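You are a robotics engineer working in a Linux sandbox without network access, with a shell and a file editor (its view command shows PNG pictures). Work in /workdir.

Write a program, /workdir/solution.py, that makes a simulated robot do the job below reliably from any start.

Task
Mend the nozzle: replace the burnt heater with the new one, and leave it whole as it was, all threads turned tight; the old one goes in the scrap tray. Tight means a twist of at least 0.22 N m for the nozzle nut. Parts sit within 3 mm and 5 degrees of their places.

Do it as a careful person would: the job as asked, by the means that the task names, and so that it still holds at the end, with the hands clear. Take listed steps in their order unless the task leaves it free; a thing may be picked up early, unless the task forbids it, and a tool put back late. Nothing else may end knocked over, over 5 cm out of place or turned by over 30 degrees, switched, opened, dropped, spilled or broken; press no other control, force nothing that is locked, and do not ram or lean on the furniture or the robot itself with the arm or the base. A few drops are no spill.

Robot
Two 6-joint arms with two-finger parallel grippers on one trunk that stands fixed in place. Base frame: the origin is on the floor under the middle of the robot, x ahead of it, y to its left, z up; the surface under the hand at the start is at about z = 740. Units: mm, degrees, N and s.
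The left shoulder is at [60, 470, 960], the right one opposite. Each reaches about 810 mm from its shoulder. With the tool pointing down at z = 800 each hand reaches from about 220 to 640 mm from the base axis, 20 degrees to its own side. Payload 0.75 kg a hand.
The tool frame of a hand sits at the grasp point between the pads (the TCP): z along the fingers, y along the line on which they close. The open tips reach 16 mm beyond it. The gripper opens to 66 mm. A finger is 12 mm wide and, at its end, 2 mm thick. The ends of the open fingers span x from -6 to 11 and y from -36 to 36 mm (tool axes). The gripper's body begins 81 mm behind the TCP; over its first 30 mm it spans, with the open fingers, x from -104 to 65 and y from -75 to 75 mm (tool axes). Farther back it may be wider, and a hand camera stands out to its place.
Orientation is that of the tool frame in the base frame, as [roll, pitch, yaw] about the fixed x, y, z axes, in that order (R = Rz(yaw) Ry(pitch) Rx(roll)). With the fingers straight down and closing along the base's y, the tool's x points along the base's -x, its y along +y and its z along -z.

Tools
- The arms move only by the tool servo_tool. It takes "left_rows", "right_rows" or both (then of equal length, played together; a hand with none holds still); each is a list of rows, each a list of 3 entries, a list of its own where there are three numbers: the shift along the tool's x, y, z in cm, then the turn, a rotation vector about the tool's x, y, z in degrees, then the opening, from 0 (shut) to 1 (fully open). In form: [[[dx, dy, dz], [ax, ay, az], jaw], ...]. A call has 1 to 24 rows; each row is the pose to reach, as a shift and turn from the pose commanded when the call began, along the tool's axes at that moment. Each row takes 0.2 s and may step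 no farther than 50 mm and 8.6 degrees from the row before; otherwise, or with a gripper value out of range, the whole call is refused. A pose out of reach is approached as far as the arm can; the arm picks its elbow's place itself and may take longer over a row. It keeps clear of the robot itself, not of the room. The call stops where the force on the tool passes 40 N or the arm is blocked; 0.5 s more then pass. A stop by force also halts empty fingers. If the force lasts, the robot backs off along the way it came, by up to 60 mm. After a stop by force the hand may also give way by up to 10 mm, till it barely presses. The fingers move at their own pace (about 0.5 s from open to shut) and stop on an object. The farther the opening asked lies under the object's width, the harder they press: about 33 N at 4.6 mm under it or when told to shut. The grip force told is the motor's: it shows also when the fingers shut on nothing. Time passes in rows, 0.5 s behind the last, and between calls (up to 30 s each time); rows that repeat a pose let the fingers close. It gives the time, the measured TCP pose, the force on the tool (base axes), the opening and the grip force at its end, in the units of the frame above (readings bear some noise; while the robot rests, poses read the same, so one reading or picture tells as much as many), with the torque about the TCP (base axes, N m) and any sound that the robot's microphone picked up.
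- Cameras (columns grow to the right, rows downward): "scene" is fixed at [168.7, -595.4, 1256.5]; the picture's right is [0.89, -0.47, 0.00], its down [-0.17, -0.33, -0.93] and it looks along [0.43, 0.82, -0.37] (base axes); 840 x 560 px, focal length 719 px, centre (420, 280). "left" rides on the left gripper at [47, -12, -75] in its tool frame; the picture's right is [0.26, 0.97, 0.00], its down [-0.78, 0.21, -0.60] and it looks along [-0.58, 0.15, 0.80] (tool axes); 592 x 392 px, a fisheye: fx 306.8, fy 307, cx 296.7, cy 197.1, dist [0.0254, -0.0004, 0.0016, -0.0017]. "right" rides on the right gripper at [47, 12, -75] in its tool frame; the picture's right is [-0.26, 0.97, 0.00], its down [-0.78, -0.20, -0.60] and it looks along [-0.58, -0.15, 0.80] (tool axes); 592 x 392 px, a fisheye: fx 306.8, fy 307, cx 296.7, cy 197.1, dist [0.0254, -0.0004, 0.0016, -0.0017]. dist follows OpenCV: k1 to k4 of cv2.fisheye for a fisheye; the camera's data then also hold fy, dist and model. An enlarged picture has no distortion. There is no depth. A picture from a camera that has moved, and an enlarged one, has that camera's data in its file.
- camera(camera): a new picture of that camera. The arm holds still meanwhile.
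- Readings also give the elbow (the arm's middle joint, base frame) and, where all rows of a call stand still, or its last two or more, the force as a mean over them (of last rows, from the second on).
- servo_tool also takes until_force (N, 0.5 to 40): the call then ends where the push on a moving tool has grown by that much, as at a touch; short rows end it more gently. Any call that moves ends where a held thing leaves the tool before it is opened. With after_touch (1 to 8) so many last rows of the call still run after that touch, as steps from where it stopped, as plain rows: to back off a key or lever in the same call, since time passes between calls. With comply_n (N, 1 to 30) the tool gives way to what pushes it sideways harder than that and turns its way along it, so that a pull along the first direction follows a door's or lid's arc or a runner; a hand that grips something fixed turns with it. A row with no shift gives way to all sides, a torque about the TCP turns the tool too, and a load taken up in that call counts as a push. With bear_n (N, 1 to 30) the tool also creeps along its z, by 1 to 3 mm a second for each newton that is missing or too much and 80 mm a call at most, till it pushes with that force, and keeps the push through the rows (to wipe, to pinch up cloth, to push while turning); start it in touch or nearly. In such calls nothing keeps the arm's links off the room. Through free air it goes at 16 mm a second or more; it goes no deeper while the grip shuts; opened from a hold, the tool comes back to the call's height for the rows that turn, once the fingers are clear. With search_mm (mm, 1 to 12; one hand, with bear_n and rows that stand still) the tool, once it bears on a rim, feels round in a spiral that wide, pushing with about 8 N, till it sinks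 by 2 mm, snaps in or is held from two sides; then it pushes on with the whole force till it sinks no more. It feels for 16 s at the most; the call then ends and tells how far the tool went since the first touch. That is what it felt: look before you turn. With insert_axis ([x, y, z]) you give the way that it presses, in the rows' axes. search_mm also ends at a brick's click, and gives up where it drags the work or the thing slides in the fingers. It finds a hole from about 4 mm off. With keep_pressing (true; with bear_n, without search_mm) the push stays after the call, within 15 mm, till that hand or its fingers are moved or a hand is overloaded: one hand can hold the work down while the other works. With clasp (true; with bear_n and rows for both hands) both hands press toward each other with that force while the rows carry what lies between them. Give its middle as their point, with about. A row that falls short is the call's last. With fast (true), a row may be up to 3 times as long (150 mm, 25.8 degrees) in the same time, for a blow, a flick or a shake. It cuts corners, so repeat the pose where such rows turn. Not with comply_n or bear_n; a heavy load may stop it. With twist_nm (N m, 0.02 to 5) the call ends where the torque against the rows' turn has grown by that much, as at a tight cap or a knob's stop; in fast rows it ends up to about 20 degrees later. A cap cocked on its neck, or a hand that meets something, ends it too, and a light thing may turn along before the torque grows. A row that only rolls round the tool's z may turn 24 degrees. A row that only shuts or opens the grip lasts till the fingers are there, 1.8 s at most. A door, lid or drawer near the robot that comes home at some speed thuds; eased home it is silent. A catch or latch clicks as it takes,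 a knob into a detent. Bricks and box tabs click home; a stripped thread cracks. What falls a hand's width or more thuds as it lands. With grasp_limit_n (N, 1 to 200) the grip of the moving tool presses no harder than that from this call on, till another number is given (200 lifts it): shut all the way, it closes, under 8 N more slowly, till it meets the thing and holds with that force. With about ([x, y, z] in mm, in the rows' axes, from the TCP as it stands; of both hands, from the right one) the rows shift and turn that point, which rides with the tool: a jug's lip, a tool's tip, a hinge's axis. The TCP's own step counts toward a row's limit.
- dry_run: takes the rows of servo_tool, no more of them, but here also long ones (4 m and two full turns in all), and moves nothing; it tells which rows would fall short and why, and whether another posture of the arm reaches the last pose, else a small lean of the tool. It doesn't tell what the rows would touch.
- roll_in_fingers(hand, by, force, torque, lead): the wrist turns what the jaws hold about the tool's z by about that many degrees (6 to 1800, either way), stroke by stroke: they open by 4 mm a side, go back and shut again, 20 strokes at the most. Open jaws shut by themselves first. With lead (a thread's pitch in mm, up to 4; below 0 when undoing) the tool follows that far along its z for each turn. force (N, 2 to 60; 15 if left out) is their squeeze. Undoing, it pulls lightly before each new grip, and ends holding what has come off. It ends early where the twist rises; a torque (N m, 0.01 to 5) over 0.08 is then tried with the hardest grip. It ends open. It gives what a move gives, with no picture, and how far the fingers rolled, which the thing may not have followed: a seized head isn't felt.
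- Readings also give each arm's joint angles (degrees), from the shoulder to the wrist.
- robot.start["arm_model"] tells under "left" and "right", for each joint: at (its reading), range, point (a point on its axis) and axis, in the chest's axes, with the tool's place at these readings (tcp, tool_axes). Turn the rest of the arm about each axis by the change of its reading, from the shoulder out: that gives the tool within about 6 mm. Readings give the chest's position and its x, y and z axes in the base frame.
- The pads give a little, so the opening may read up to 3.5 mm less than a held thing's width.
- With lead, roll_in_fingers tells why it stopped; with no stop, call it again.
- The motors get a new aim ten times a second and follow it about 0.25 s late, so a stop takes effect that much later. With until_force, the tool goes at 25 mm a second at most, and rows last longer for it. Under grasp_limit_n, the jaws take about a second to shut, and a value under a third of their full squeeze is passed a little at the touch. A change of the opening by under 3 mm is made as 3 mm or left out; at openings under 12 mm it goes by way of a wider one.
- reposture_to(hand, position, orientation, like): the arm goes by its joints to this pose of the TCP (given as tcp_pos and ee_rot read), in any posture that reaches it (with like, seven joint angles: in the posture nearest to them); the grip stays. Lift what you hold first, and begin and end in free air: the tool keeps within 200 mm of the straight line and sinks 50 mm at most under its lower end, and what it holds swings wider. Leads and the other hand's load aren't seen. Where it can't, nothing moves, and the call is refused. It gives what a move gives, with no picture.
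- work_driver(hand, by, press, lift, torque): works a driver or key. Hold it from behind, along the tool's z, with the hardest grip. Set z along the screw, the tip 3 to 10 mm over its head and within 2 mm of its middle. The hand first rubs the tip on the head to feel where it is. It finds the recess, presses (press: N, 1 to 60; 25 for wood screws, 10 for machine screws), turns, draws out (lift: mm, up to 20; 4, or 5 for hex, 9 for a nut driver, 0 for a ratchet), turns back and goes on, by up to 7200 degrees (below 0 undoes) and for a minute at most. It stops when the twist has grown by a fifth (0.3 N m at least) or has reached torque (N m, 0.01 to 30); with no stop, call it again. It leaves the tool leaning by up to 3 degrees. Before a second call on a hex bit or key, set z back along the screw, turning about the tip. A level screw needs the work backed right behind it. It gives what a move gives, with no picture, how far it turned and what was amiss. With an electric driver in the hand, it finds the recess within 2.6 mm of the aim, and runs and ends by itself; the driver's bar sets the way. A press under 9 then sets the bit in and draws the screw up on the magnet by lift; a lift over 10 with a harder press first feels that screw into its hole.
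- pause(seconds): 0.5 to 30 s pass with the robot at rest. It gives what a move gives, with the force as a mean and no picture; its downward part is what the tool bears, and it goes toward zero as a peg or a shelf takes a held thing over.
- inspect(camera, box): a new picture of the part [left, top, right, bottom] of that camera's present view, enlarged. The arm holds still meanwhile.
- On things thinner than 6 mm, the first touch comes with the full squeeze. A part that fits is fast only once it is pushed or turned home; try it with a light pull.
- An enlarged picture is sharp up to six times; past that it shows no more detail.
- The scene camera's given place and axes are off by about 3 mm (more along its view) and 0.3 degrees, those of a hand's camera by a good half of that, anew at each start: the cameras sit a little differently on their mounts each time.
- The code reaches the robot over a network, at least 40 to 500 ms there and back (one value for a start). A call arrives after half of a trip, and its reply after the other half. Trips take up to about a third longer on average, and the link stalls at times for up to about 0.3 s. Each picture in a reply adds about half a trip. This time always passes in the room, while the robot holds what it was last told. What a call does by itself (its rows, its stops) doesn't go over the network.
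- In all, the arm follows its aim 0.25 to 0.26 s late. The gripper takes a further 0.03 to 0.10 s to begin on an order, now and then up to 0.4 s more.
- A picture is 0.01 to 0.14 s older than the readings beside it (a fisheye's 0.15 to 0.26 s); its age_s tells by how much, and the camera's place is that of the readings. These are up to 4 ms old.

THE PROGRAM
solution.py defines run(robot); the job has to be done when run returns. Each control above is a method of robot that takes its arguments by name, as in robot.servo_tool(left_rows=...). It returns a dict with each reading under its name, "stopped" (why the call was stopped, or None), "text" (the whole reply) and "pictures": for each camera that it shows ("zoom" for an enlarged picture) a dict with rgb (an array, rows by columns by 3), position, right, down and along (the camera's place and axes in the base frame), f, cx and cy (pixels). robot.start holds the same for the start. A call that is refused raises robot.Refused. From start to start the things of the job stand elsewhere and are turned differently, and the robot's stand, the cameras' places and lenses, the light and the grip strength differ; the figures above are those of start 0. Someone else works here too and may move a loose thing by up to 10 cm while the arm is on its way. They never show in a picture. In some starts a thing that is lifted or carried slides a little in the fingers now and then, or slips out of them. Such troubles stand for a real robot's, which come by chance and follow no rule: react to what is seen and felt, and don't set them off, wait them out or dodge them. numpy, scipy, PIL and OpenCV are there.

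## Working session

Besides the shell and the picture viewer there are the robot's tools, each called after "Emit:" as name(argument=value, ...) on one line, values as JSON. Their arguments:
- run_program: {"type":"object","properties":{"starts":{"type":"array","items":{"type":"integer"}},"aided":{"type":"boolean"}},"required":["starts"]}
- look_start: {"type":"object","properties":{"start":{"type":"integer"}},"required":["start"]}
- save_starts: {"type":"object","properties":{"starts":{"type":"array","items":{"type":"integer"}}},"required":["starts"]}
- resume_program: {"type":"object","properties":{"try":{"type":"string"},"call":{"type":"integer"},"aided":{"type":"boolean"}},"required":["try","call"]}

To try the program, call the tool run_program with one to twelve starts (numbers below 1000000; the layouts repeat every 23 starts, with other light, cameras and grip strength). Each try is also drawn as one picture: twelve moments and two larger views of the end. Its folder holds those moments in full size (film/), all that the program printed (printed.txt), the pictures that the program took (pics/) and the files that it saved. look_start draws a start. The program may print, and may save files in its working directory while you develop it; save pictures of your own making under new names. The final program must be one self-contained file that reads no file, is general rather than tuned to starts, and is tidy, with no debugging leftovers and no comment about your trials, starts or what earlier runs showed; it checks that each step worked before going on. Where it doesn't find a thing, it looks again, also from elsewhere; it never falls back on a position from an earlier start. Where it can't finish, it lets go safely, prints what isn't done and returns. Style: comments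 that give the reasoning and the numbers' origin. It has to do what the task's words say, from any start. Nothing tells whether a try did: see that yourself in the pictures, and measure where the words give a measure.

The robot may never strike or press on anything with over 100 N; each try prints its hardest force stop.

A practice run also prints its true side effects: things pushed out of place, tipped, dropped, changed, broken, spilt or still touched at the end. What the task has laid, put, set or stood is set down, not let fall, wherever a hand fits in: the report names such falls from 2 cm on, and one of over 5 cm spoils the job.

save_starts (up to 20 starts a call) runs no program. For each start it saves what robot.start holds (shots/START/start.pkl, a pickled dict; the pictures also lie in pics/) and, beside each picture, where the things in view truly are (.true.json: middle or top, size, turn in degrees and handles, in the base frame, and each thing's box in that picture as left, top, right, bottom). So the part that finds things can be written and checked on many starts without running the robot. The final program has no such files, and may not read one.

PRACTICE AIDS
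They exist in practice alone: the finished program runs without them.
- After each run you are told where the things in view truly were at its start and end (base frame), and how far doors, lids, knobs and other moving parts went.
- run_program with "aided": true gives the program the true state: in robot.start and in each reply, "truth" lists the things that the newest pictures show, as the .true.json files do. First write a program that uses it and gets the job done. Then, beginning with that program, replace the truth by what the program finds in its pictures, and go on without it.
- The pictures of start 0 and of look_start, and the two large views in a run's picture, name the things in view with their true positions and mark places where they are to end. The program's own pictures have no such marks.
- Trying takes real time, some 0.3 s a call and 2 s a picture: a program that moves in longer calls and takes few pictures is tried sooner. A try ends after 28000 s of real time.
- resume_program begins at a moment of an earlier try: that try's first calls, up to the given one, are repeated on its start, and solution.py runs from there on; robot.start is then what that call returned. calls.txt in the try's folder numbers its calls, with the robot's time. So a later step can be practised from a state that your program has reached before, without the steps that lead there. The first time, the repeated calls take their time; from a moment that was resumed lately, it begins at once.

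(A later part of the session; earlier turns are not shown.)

View /tmp/m.png

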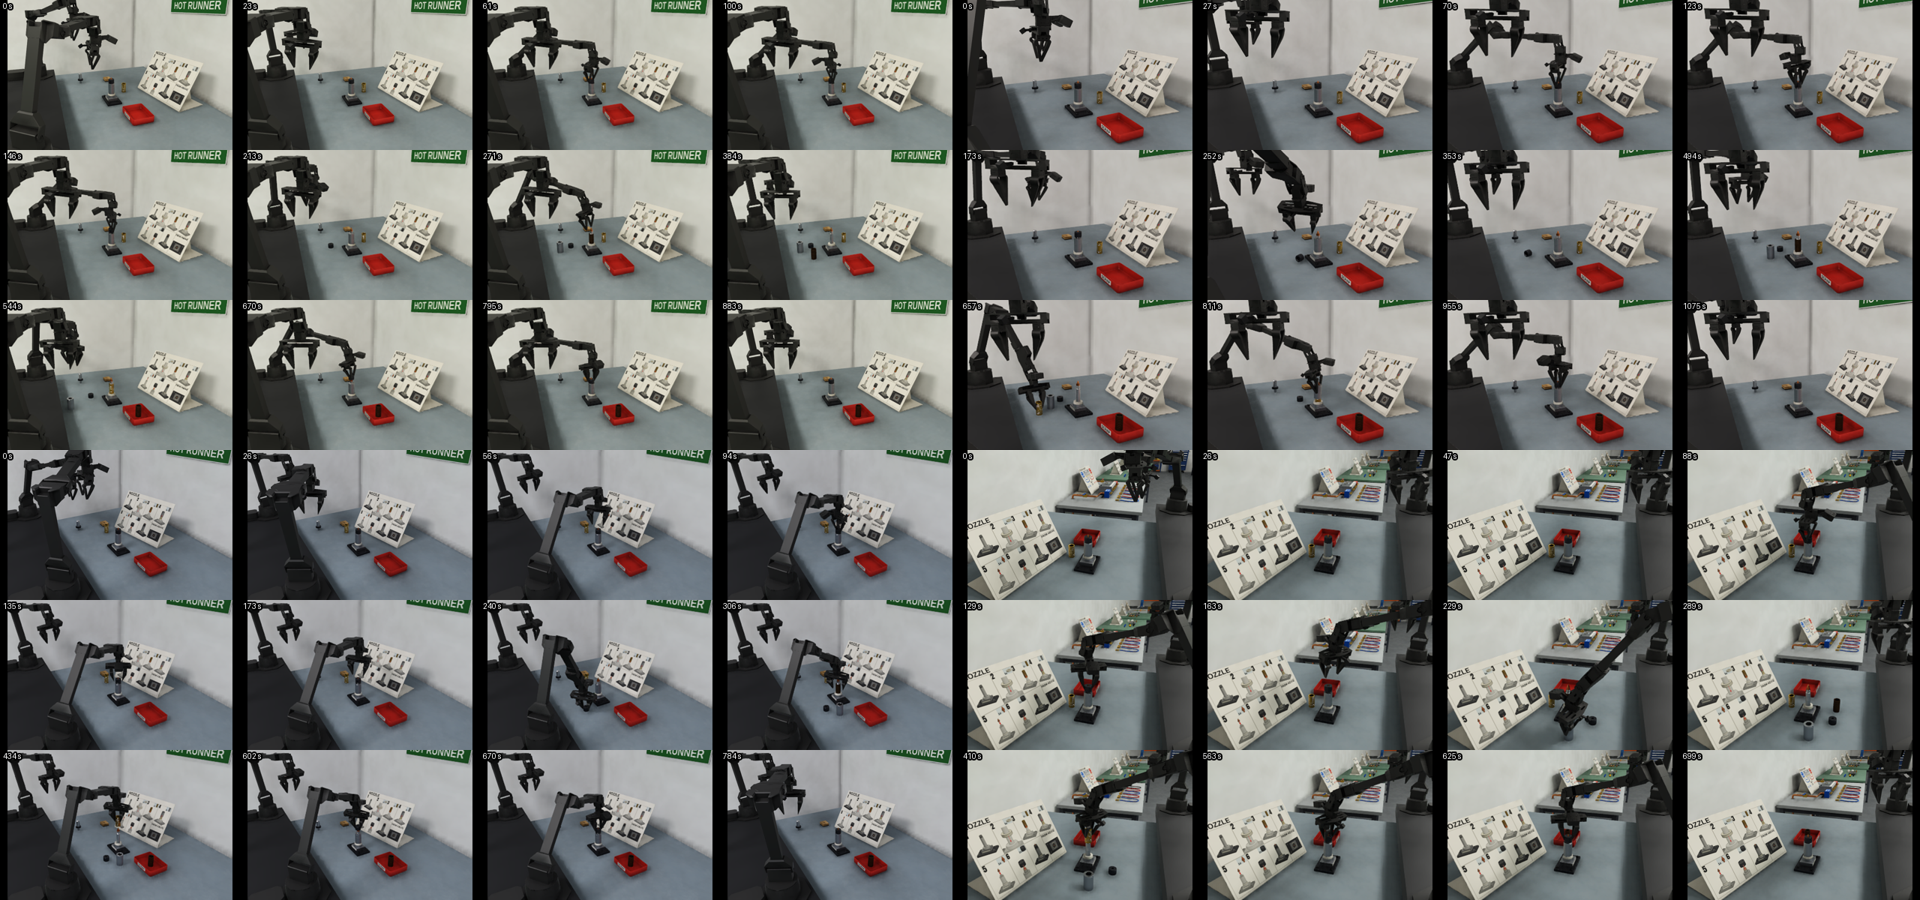

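```bash
cd /workdir; cat > dev/gold.py <<'EOF'
import sys, glob, numpy as np, cv2
from PIL import Image
out = []
for d in sys.argv[1:]:
    best = None
    for f in sorted(glob.glob(f'runs/{d}/pics/*zoom.png')):
        a = np.asarray(Image.open(f).convert('RGB')); h = cv2.cvtColor(a, cv2.COLOR_RGB2HSV)
        g = ((h[..., 0] > 14) & (h[..., 0] < 30) & (h[..., 1] > 110) & (h[..., 2] > 50)).mean()
        if g > 0.05: best = f
    im = Image.open(best).convert('RGB'); im.thumbnail((300, 400)); out.append(im); print(best)
m = Image.new('RGB', (300 * len(out), 400))
for i, im in enumerate(out): m.paste(im, (300 * i, 0))
m.save('/tmp/m.png')
EOF
python3 dev/gold.py 058_start335 058_start341 060_start343 060_start346 060_start348 060_start349
```

```text
runs/058_start335/pics/286_zoom.png
runs/058_start341/pics/206_zoom.png
runs/060_start343/pics/252_zoom.png
runs/060_start346/pics/275_zoom.png
runs/060_start348/pics/356_zoom.png
runs/060_start349/pics/226_zoom.png
```

View /tmp/m.png

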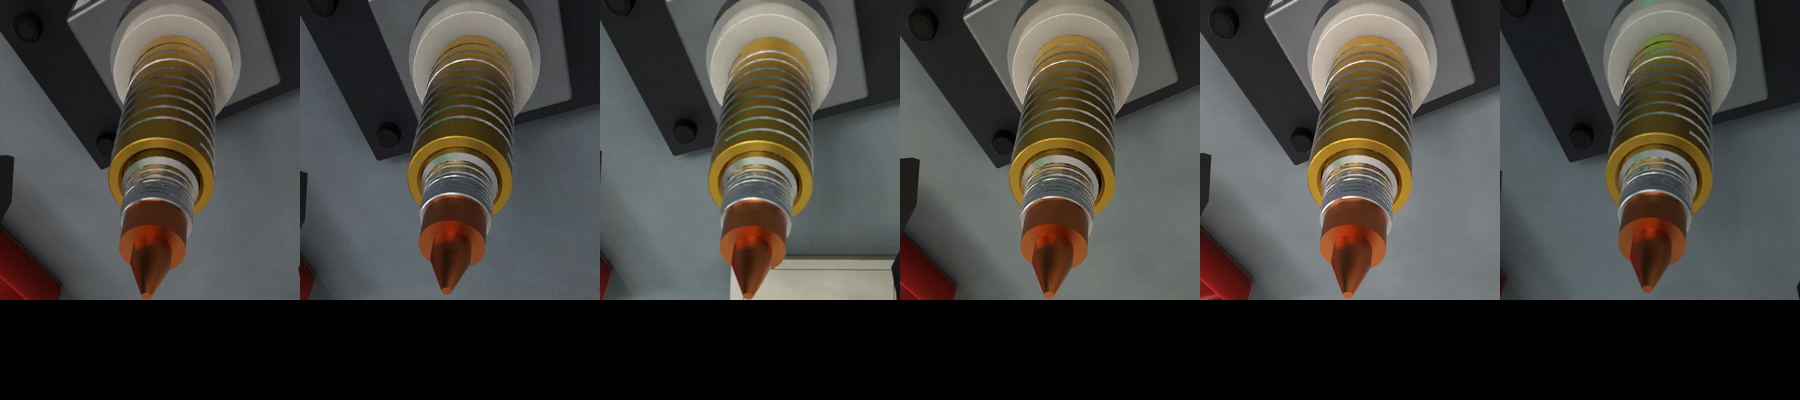

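Emit:
run_program(starts=[354,355,356,357,358,359,360,361,362,363,364,365])

```text
start 354: the program ran to its end; ended at 768 s after 334 calls; force stops 0; side effects: none; picture: runs/061_start354/film.png
truly, at the start (base frame, mm): insulating ring middle [490.0, 100.0, 787.0], turned -90.0 degrees; new heater middle [448.0, 272.0, 771.0], turned 122.0 degrees; cover tube middle [490.0, 100.0, 825.0], turned -90.0 degrees; copper tip middle [490.0, 100.0, 877.0], turned -90.0 degrees; nozzle nut middle [490.0, 100.0, 872.0], turned -90.0 degrees; scrap top [560.0, -140.0, 744.0], turned -90.0 degrees; scrap tray middle [560.0, -140.0, 757.0], turned -90.0 degrees; geared core middle [360.0, 480.0, 780.0], turned -81.0 degrees
truly, at the end (base frame, mm): insulating ring middle [490.0, 100.0, 787.0], turned -90.0 degrees; new heater middle [490.0, 100.0, 823.0], turned 108.0 degrees; cover tube middle [491.0, 100.0, 825.0], turned -86.0 degrees; copper tip middle [490.0, 100.0, 877.0], turned -90.0 degrees; nozzle nut middle [490.0, 100.0, 872.0], turned -102.0 degrees; burnt heater middle [560.0, -140.0, 775.0], turned -129.0 degrees; scrap top [560.0, -140.0, 744.0], turned -90.0 degrees; geared core middle [360.0, 480.0, 780.0], turned -81.0 degrees
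Done: the heater is replaced and the nut is tight.

start 355: the program ran to its end; ended at 777 s after 323 calls; force stops 0; side effects: none; picture: runs/061_start355/film.png
truly, at the start (base frame, mm): insulating ring middle [540.0, 150.0, 787.0], turned -90.0 degrees; new heater middle [447.0, 72.0, 771.0], turned -127.0 degrees; cover tube middle [540.0, 150.0, 825.0], turned -90.0 degrees; copper tip middle [540.0, 150.0, 877.0], turned -90.0 degrees; nozzle nut middle [540.0, 150.0, 872.0], turned -90.0 degrees; scrap top [610.0, -90.0, 744.0], turned -90.0 degrees; geared core middle [410.0, 530.0, 780.0], turned -81.0 degrees; scrap tray middle [610.0, -90.0, 757.0], turned -90.0 degrees
truly, at the end (base frame, mm): insulating ring middle [540.0, 150.0, 787.0], turned -90.0 degrees; new heater middle [540.0, 150.0, 823.0], turned -113.0 degrees; cover tube middle [541.0, 150.0, 825.0], turned -88.0 degrees; copper tip middle [540.0, 150.0, 877.0], turned -90.0 degrees; nozzle nut middle [540.0, 150.0, 872.0], turned -94.0 degrees; burnt heater middle [612.0, -89.0, 775.0], turned -132.0 degrees; scrap top [610.0, -90.0, 744.0], turned -90.0 degrees
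Done: the heater is replaced and the nut is tight.

start 356: the program ran to its end; ended at 875 s after 412 calls; force stops 0; side effects: none; picture: runs/061_start356/film.png
truly, at the start (base frame, mm): insulating ring middle [490.0, 100.0, 787.0], turned -90.0 degrees; new heater middle [422.0, 222.0, 771.0], turned -153.0 degrees; cover tube middle [490.0, 100.0, 825.0], turned -90.0 degrees; copper tip middle [490.0, 100.0, 877.0], turned -90.0 degrees; nozzle nut middle [490.0, 100.0, 872.0], turned -90.0 degrees; scrap top [560.0, -140.0, 744.0], turned -90.0 degrees; scrap tray middle [560.0, -140.0, 757.0], turned -90.0 degrees
truly, at the end (base frame, mm): insulating ring middle [490.0, 100.0, 787.0], turned -95.0 degrees; new heater middle [490.0, 100.0, 823.0], turned -162.0 degrees; cover tube middle [490.0, 99.0, 825.0], turned -119.0 degrees; copper tip middle [490.0, 100.0, 877.0], turned -93.0 degrees; nozzle nut middle [490.0, 100.0, 872.0], turned -116.0 degrees; burnt heater middle [563.0, -137.0, 775.0], turned -127.0 degrees; scrap top [560.0, -140.0, 744.0], turned -90.0 degrees; geared core middle [360.0, 480.0, 780.0], turned -81.0 degrees
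Done: the heater is replaced and the nut is tight.

start 357: the program ran to its end; ended at 642 s after 300 calls; force stops 0; side effects: none; picture: runs/061_start357/film.png
truly, at the start (base frame, mm): insulating ring middle [490.0, 200.0, 787.0], turned -90.0 degrees; new heater middle [588.0, 108.0, 771.0], turned -102.0 degrees; cover tube middle [490.0, 200.0, 825.0], turned -90.0 degrees; copper tip middle [490.0, 200.0, 877.0], turned -90.0 degrees; nozzle nut middle [490.0, 200.0, 872.0], turned -90.0 degrees; scrap top [560.0, -40.0, 744.0], turned -90.0 degrees; scrap tray middle [560.0, -40.0, 757.0], turned -90.0 degrees; geared core middle [360.0, 580.0, 780.0], turned -81.0 degrees
truly, at the end (base frame, mm): insulating ring middle [490.0, 200.0, 787.0], turned -90.0 degrees; cover tube middle [490.0, 200.0, 825.0], turned -89.0 degrees; copper tip middle [490.0, 200.0, 877.0], turned -90.0 degrees; nozzle nut middle [490.0, 200.0, 872.0], turned -136.0 degrees; burnt heater middle [576.0, -12.0, 775.0], turned -130.0 degrees; scrap top [560.0, -40.0, 744.0], turned -90.0 degrees
Done: the heater is replaced and the nut is tight.

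start 358: the program ran to its end; ended at 869 s after 352 calls; force stops 0; side effects: none; picture: runs/061_start358/film.png
truly, at the start (base frame, mm): insulating ring middle [490.0, 100.0, 787.0], turned -90.0 degrees; new heater middle [638.0, 84.0, 771.0], turned 33.0 degrees; cover tube middle [490.0, 100.0, 825.0], turned -90.0 degrees; copper tip middle [490.0, 100.0, 877.0], turned -90.0 degrees; nozzle nut middle [490.0, 100.0, 872.0], turned -90.0 degrees; scrap top [560.0, -140.0, 744.0], turned -90.0 degrees; scrap tray middle [560.0, -140.0, 757.0], turned -90.0 degrees; geared core middle [360.0, 480.0, 780.0], turned -81.0 degrees
truly, at the end (base frame, mm): insulating ring middle [490.0, 100.0, 787.0], turned -90.0 degrees; cover tube middle [491.0, 100.0, 825.0], turned -87.0 degrees; copper tip middle [490.0, 100.0, 877.0], turned -90.0 degrees; nozzle nut middle [490.0, 100.0, 872.0], turned -104.0 degrees; burnt heater middle [563.0, -140.0, 775.0], turned -133.0 degrees; scrap top [560.0, -140.0, 744.0], turned -90.0 degrees; geared core middle [360.0, 480.0, 780.0], turned -81.0 degrees
Done: the heater is replaced and the nut is tight.

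start 359: the program ran to its end; ended at 809 s after 368 calls; force stops 0; side effects: none; picture: runs/061_start359/film.png
truly, at the start (base frame, mm): insulating ring middle [490.0, 100.0, 787.0], turned -90.0 degrees; new heater middle [322.0, 102.0, 771.0], turned -42.0 degrees; cover tube middle [490.0, 100.0, 825.0], turned -90.0 degrees; copper tip middle [490.0, 100.0, 877.0], turned -90.0 degrees; nozzle nut middle [490.0, 100.0, 872.0], turned -90.0 degrees; scrap top [560.0, -140.0, 744.0], turned -90.0 degrees; scrap tray middle [560.0, -140.0, 757.0], turned -90.0 degrees; geared core middle [360.0, 480.0, 780.0], turned -81.0 degrees
truly, at the end (base frame, mm): insulating ring middle [490.0, 100.0, 787.0], turned -90.0 degrees; new heater middle [490.0, 100.0, 823.0], turned -21.0 degrees; cover tube middle [491.0, 100.0, 825.0], turned -104.0 degrees; copper tip middle [490.0, 100.0, 877.0], turned -90.0 degrees; nozzle nut middle [490.0, 100.0, 872.0], turned -132.0 degrees; burnt heater middle [561.0, -138.0, 775.0], turned -132.0 degrees; scrap top [561.0, -139.0, 744.0], turned -90.0 degrees; geared core middle [360.0, 480.0, 780.0], turned -81.0 degrees
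Done: the heater is replaced and the nut is tight.

start 360: the program ran to its end; ended at 793 s after 326 calls; force stops 0; side effects: none; picture: runs/061_start360/film.png
truly, at the start (base frame, mm): insulating ring middle [490.0, 100.0, 787.0], turned -90.0 degrees; new heater middle [392.0, 104.0, 771.0], turned 141.0 degrees; cover tube middle [490.0, 100.0, 825.0], turned -90.0 degrees; copper tip middle [490.0, 100.0, 877.0], turned -90.0 degrees; nozzle nut middle [490.0, 100.0, 872.0], turned -90.0 degrees; scrap top [560.0, -140.0, 744.0], turned -90.0 degrees; scrap tray middle [560.0, -140.0, 757.0], turned -90.0 degrees
truly, at the end (base frame, mm): insulating ring middle [490.0, 100.0, 787.0], turned -90.0 degrees; new heater middle [490.0, 100.0, 823.0], turned -176.0 degrees; cover tube middle [491.0, 100.0, 825.0], turned -86.0 degrees; copper tip middle [490.0, 100.0, 877.0], turned -90.0 degrees; nozzle nut middle [490.0, 100.0, 872.0], turned -100.0 degrees; burnt heater middle [559.0, -141.0, 775.0], turned -132.0 degrees; scrap top [560.0, -140.0, 744.0], turned -90.0 degrees; geared core middle [360.0, 480.0, 780.0], turned -81.0 degrees
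Done: the heater is replaced and the nut is tight.

start 361: the program ran to its end; ended at 786 s after 309 calls; force stops 0; side effects: none; picture: runs/061_start361/film.png
truly, at the start (base frame, mm): insulating ring middle [490.0, 200.0, 787.0], turned -90.0 degrees; new heater middle [575.0, 251.0, 771.0], turned -12.0 degrees; cover tube middle [490.0, 200.0, 825.0], turned -90.0 degrees; copper tip middle [490.0, 200.0, 877.0], turned -90.0 degrees; nozzle nut middle [490.0, 200.0, 872.0], turned -90.0 degrees; scrap top [560.0, -40.0, 744.0], turned -90.0 degrees; scrap tray middle [560.0, -40.0, 757.0], turned -90.0 degrees
truly, at the end (base frame, mm): insulating ring middle [490.0, 200.0, 787.0], turned -90.0 degrees; new heater middle [490.0, 200.0, 823.0], turned 9.0 degrees; cover tube middle [490.0, 200.0, 825.0], turned -89.0 degrees; copper tip middle [490.0, 200.0, 877.0], turned -90.0 degrees; nozzle nut middle [490.0, 200.0, 872.0], turned -116.0 degrees; burnt heater middle [560.0, -9.0, 775.0], turned -89.0 degrees; scrap top [560.0, -40.0, 744.0], turned -90.0 degrees
Done: the heater is replaced and the nut is tight.

start 362: the program ran to its end; ended at 810 s after 321 calls; force stops 0; side effects: none; picture: runs/061_start362/film.png
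truly, at the start (base frame, mm): insulating ring middle [490.0, -100.0, 787.0], turned -90.0 degrees; new heater middle [617.0, 81.0, 771.0], turned 119.0 degrees; cover tube middle [490.0, -100.0, 825.0], turned -90.0 degrees; copper tip middle [490.0, -100.0, 877.0], turned -90.0 degrees; nozzle nut middle [490.0, -100.0, 872.0], turned -90.0 degrees; scrap top [560.0, -340.0, 744.0], turned -90.0 degrees; geared core middle [360.0, 280.0, 780.0], turned -81.0 degrees; tip holder middle [570.0, 270.0, 751.0], turned -90.0 degrees
truly, at the end (base frame, mm): insulating ring middle [490.0, -100.0, 787.0], turned -90.0 degrees; new heater middle [490.0, -100.0, 823.0], turned 56.0 degrees; cover tube middle [491.0, -99.0, 825.0], turned -94.0 degrees; copper tip middle [490.0, -100.0, 877.0], turned -89.0 degrees; nozzle nut middle [490.0, -100.0, 872.0], turned -113.0 degrees; burnt heater middle [561.0, -338.0, 775.0], turned -117.0 degrees; scrap top [561.0, -340.0, 744.0], turned -90.0 degrees; geared core middle [360.0, 280.0, 780.0], turned -81.0 degrees
Done: the heater is replaced and the nut is tight.

start 363: the program ran to its end; ended at 701 s after 292 calls; force stops 0; side effects: none; picture: runs/061_start363/film.png
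truly, at the start (base frame, mm): insulating ring middle [490.0, 200.0, 787.0], turned -90.0 degrees; new heater middle [602.0, 165.0, 771.0], turned 176.0 degrees; cover tube middle [490.0, 200.0, 825.0], turned -90.0 degrees; copper tip middle [490.0, 200.0, 877.0], turned -90.0 degrees; nozzle nut middle [490.0, 200.0, 872.0], turned -90.0 degrees; scrap top [560.0, -40.0, 744.0], turned -90.0 degrees; geared core middle [360.0, 580.0, 780.0], turned -81.0 degrees; tip holder middle [570.0, 570.0, 751.0], turned -90.0 degrees; scrap tray middle [560.0, -40.0, 757.0], turned -90.0 degrees
truly, at the end (base frame, mm): insulating ring middle [490.0, 200.0, 787.0], turned -90.0 degrees; new heater middle [490.0, 200.0, 823.0], turned 174.0 degrees; cover tube middle [491.0, 200.0, 825.0], turned -90.0 degrees; copper tip middle [490.0, 200.0, 877.0], turned -90.0 degrees; nozzle nut middle [490.0, 200.0, 872.0], turned -124.0 degrees; burnt heater middle [562.0, -9.0, 775.0], turned -87.0 degrees; scrap top [560.0, -40.0, 744.0], turned -90.0 degrees
Done: the heater is replaced and the nut is tight.

start 364: the program ran to its end; ended at 618 s after 299 calls; force stops 0; side effects: none; picture: runs/061_start364/film.png
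truly, at the start (base frame, mm): insulating ring middle [490.0, 200.0, 787.0], turned -90.0 degrees; new heater middle [587.0, 114.0, 771.0], turned 99.0 degrees; cover tube middle [490.0, 200.0, 825.0], turned -90.0 degrees; copper tip middle [490.0, 200.0, 877.0], turned -90.0 degrees; nozzle nut middle [490.0, 200.0, 872.0], turned -90.0 degrees; scrap top [560.0, -40.0, 744.0], turned -90.0 degrees; geared core middle [360.0, 580.0, 780.0], turned -81.0 degrees; scrap tray middle [560.0, -40.0, 757.0], turned -90.0 degrees
truly, at the end (base frame, mm): insulating ring middle [490.0, 200.0, 787.0], turned -90.0 degrees; new heater middle [490.0, 200.0, 823.0], turned 103.0 degrees; cover tube middle [491.0, 200.0, 825.0], turned -89.0 degrees; copper tip middle [490.0, 200.0, 877.0], turned -90.0 degrees; nozzle nut middle [490.0, 200.0, 872.0], turned -113.0 degrees; burnt heater middle [564.0, -7.0, 775.0], turned -132.0 degrees; scrap top [560.0, -40.0, 744.0], turned -90.0 degrees
Done: the heater is replaced and the nut is tight.

start 365: the program ran to its end; ended at 956 s after 376 calls; force stops 0; side effects: none; picture: runs/061_start365/film.png
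truly, at the start (base frame, mm): insulating ring middle [540.0, 150.0, 787.0], turned -90.0 degrees; new heater middle [453.0, 108.0, 771.0], turned 4.0 degrees; cover tube middle [540.0, 150.0, 825.0], turned -90.0 degrees; copper tip middle [540.0, 150.0, 877.0], turned -90.0 degrees; nozzle nut middle [540.0, 150.0, 872.0], turned -90.0 degrees; scrap top [610.0, -90.0, 744.0], turned -90.0 degrees; scrap tray middle [610.0, -90.0, 757.0], turned -90.0 degrees; geared core middle [410.0, 530.0, 780.0], turned -81.0 degrees
truly, at the end (base frame, mm): insulating ring middle [540.0, 150.0, 787.0], turned -90.0 degrees; new heater middle [540.0, 150.0, 823.0], turned 13.0 degrees; cover tube middle [541.0, 150.0, 825.0], turned -86.0 degrees; copper tip middle [540.0, 150.0, 877.0], turned -90.0 degrees; nozzle nut middle [540.0, 150.0, 872.0], turned -124.0 degrees; burnt heater middle [594.0, -122.0, 775.0], turned -133.0 degrees; scrap top [610.0, -90.0, 744.0], turned -90.0 degrees
Done: the heater is replaced and the nut is tight.
```

```bash
cd /workdir; python3 dev/gold.py 061_start357 061_start358; python3 - <<'EOF'
from PIL import Image
g=Image.open('/tmp/m.png').crop((0,0,600,300))
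ims=[Image.open(f'runs/061_start{s}/film.png').crop((20,600,620,1000)).resize((390,260)) for s in range(354,366)]
m=Image.new('RGB',(1560,1080))
for i,im in enumerate(ims): m.paste(im,(i%4*390,i//4*260))
m.paste(g,(0,780)); m.save('/tmp/m.png')
EOF
md5sum solution.py /tmp/final_058.py; grep -n -i "start [0-9]\|trial\|earlier run\|debug\|note(\|open(\|truth\|pickle\|TODO" solution.py; grep -n "print(" solution.py; sed -n 1,80p solution.py
```

```text
runs/061_start357/pics/201_zoom.png
runs/061_start358/pics/255_zoom.png
073afa5b6aa8bda3b2234cb0cac5acf7  solution.py
073afa5b6aa8bda3b2234cb0cac5acf7  /tmp/final_058.py
728:        self.note(robot.start)
732:    def note(self, reply):
822:        self.note(reply)
847:            self.note(reply)
51:        print(f"Trying again, since {trouble}.")
1954:        print("Done: the heater is replaced and the nut is tight.")
1956:        print(f"Stopped, since {trouble}. Not done: {'; '.join(name for name, _ in steps)}.")
"""Replace the burnt heater of the hot-runner nozzle.

The nozzle is a stack on a bolted post: ring, heater, cover tube, copper tip, nut.
The tip's collar (17 mm) is slimmer than the thread (20 mm) that heater and cover must
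pass anyway, so the tip stays in its seat.  The order is: nut off, cover off, old heater
to the tray, new heater on, cover on, nut on and tight.

The arms are soft and read some millimetres and degrees wrong, while the fits leave about
1 mm.  So every part is measured by fitting its known outline to a picture, the bolted
base serves as the yardstick for the arm, and the joints' friction is offset in each move.

Units: mm, N, N m; angles in degrees unless a name says otherwise.
"""
import collections
import contextlib
import copy
import functools
import itertools

import cv2
import numpy as np
from scipy.spatial import KDTree
from scipy.spatial.transform import Rotation

TABLE = 740.0  # height of the work top, from the robot's description
MIDDLE = np.array([500, 0, TABLE])  # of what the arms can reach
DECK_FRONT = 180.0  # the robot stands on a deck that juts out over the table as far as this
X, Y, Z = np.eye(3)


class Trouble(Exception):
    """A step did not work; the text says what was seen or felt."""


class Missing(Trouble):
    """No camera shows a thing from anywhere, so that trying again is of no use."""


class Stuck(Trouble):
    """A part does not come off the post at a light pull."""


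@contextlib.contextmanager
def another_try():
    """Tell of a trouble and go on to the next round of the loop that this stands in."""
    try:
        yield
    except Missing:
        raise
    except Trouble as trouble:
        print(f"Trying again, since {trouble}.")


# ---------------------------------------------------------------- poses

def turn(axis, degrees):
    """Rotation matrix about a unit axis."""
    return Rotation.from_rotvec(np.radians(degrees) * np.asarray(axis, float)).as_matrix()


def rotvec(matrix):
    """Rotation vector of a matrix, in degrees."""
    return Rotation.from_matrix(matrix).as_rotvec(degrees=True)


def swing(a, b):
    """The smallest rotation that takes unit vector a to unit vector b."""
    normal = np.cross(a, b)
    size = np.linalg.norm(normal)
    if size < 1e-9:
        return np.eye(3) if a @ b > 0 else turn(X, 180)
    return turn(normal / size, np.degrees(np.arctan2(size, a @ b)))


def bearing(vector):
    """Direction of a vector seen from above."""
    return np.degrees(np.arctan2(vector[1], vector[0]))


def is_by_deck(points):
```

View /tmp/m.png

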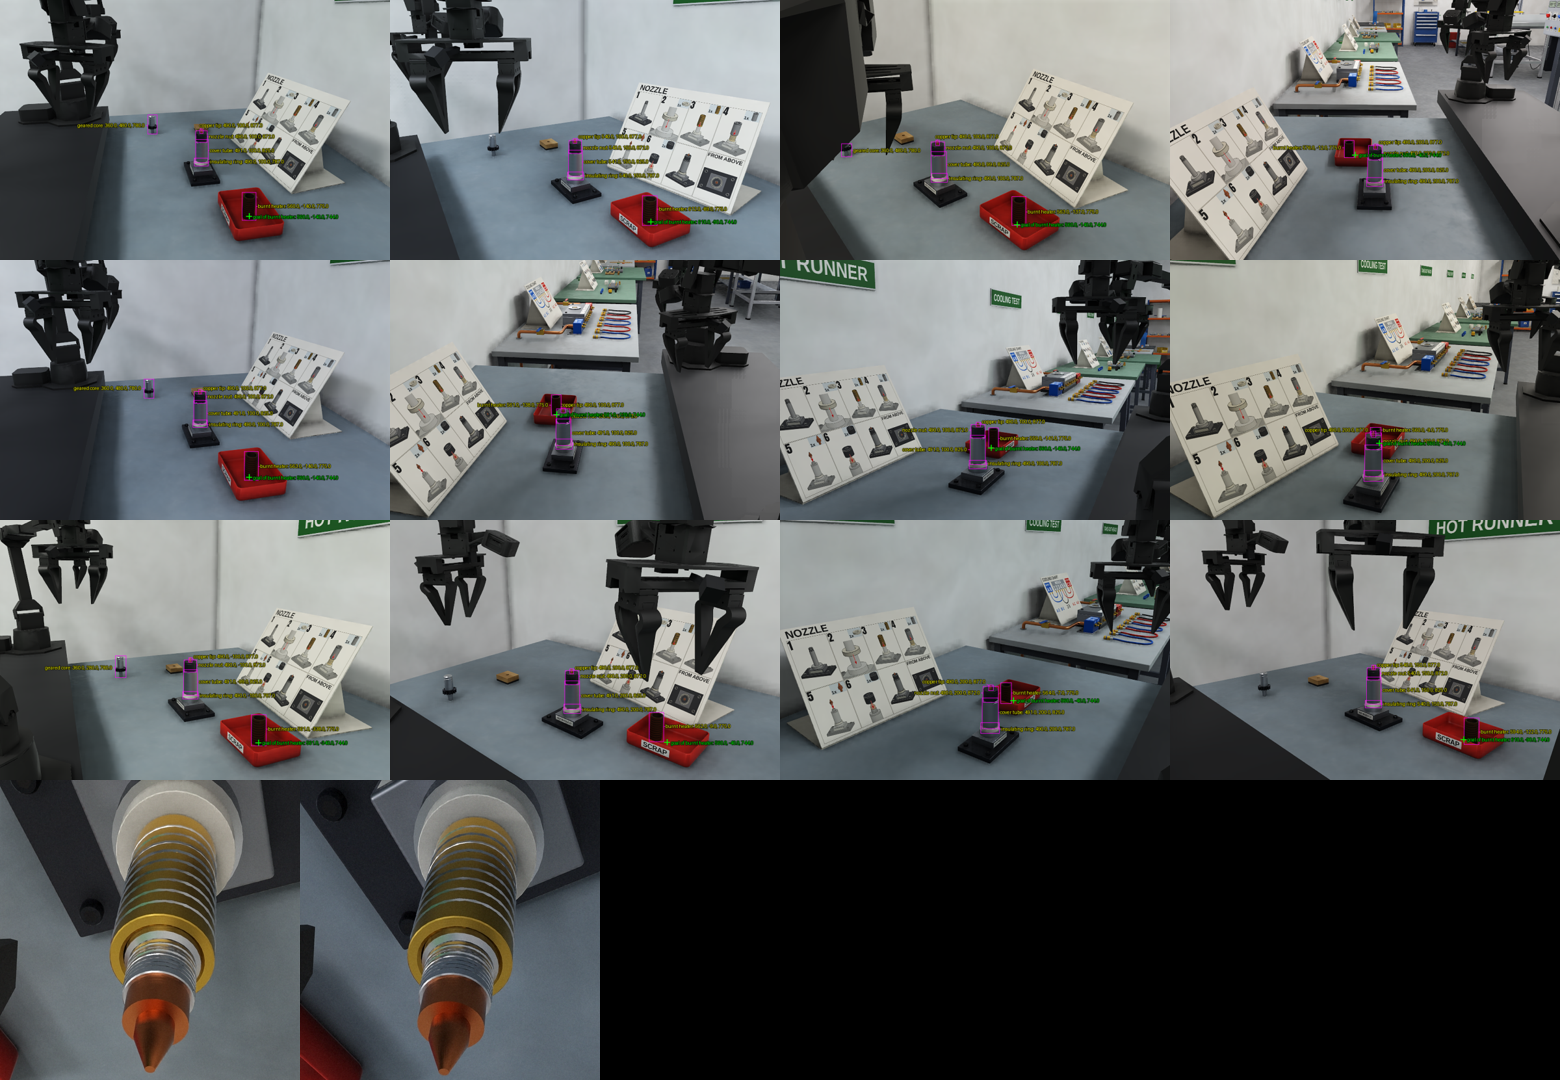

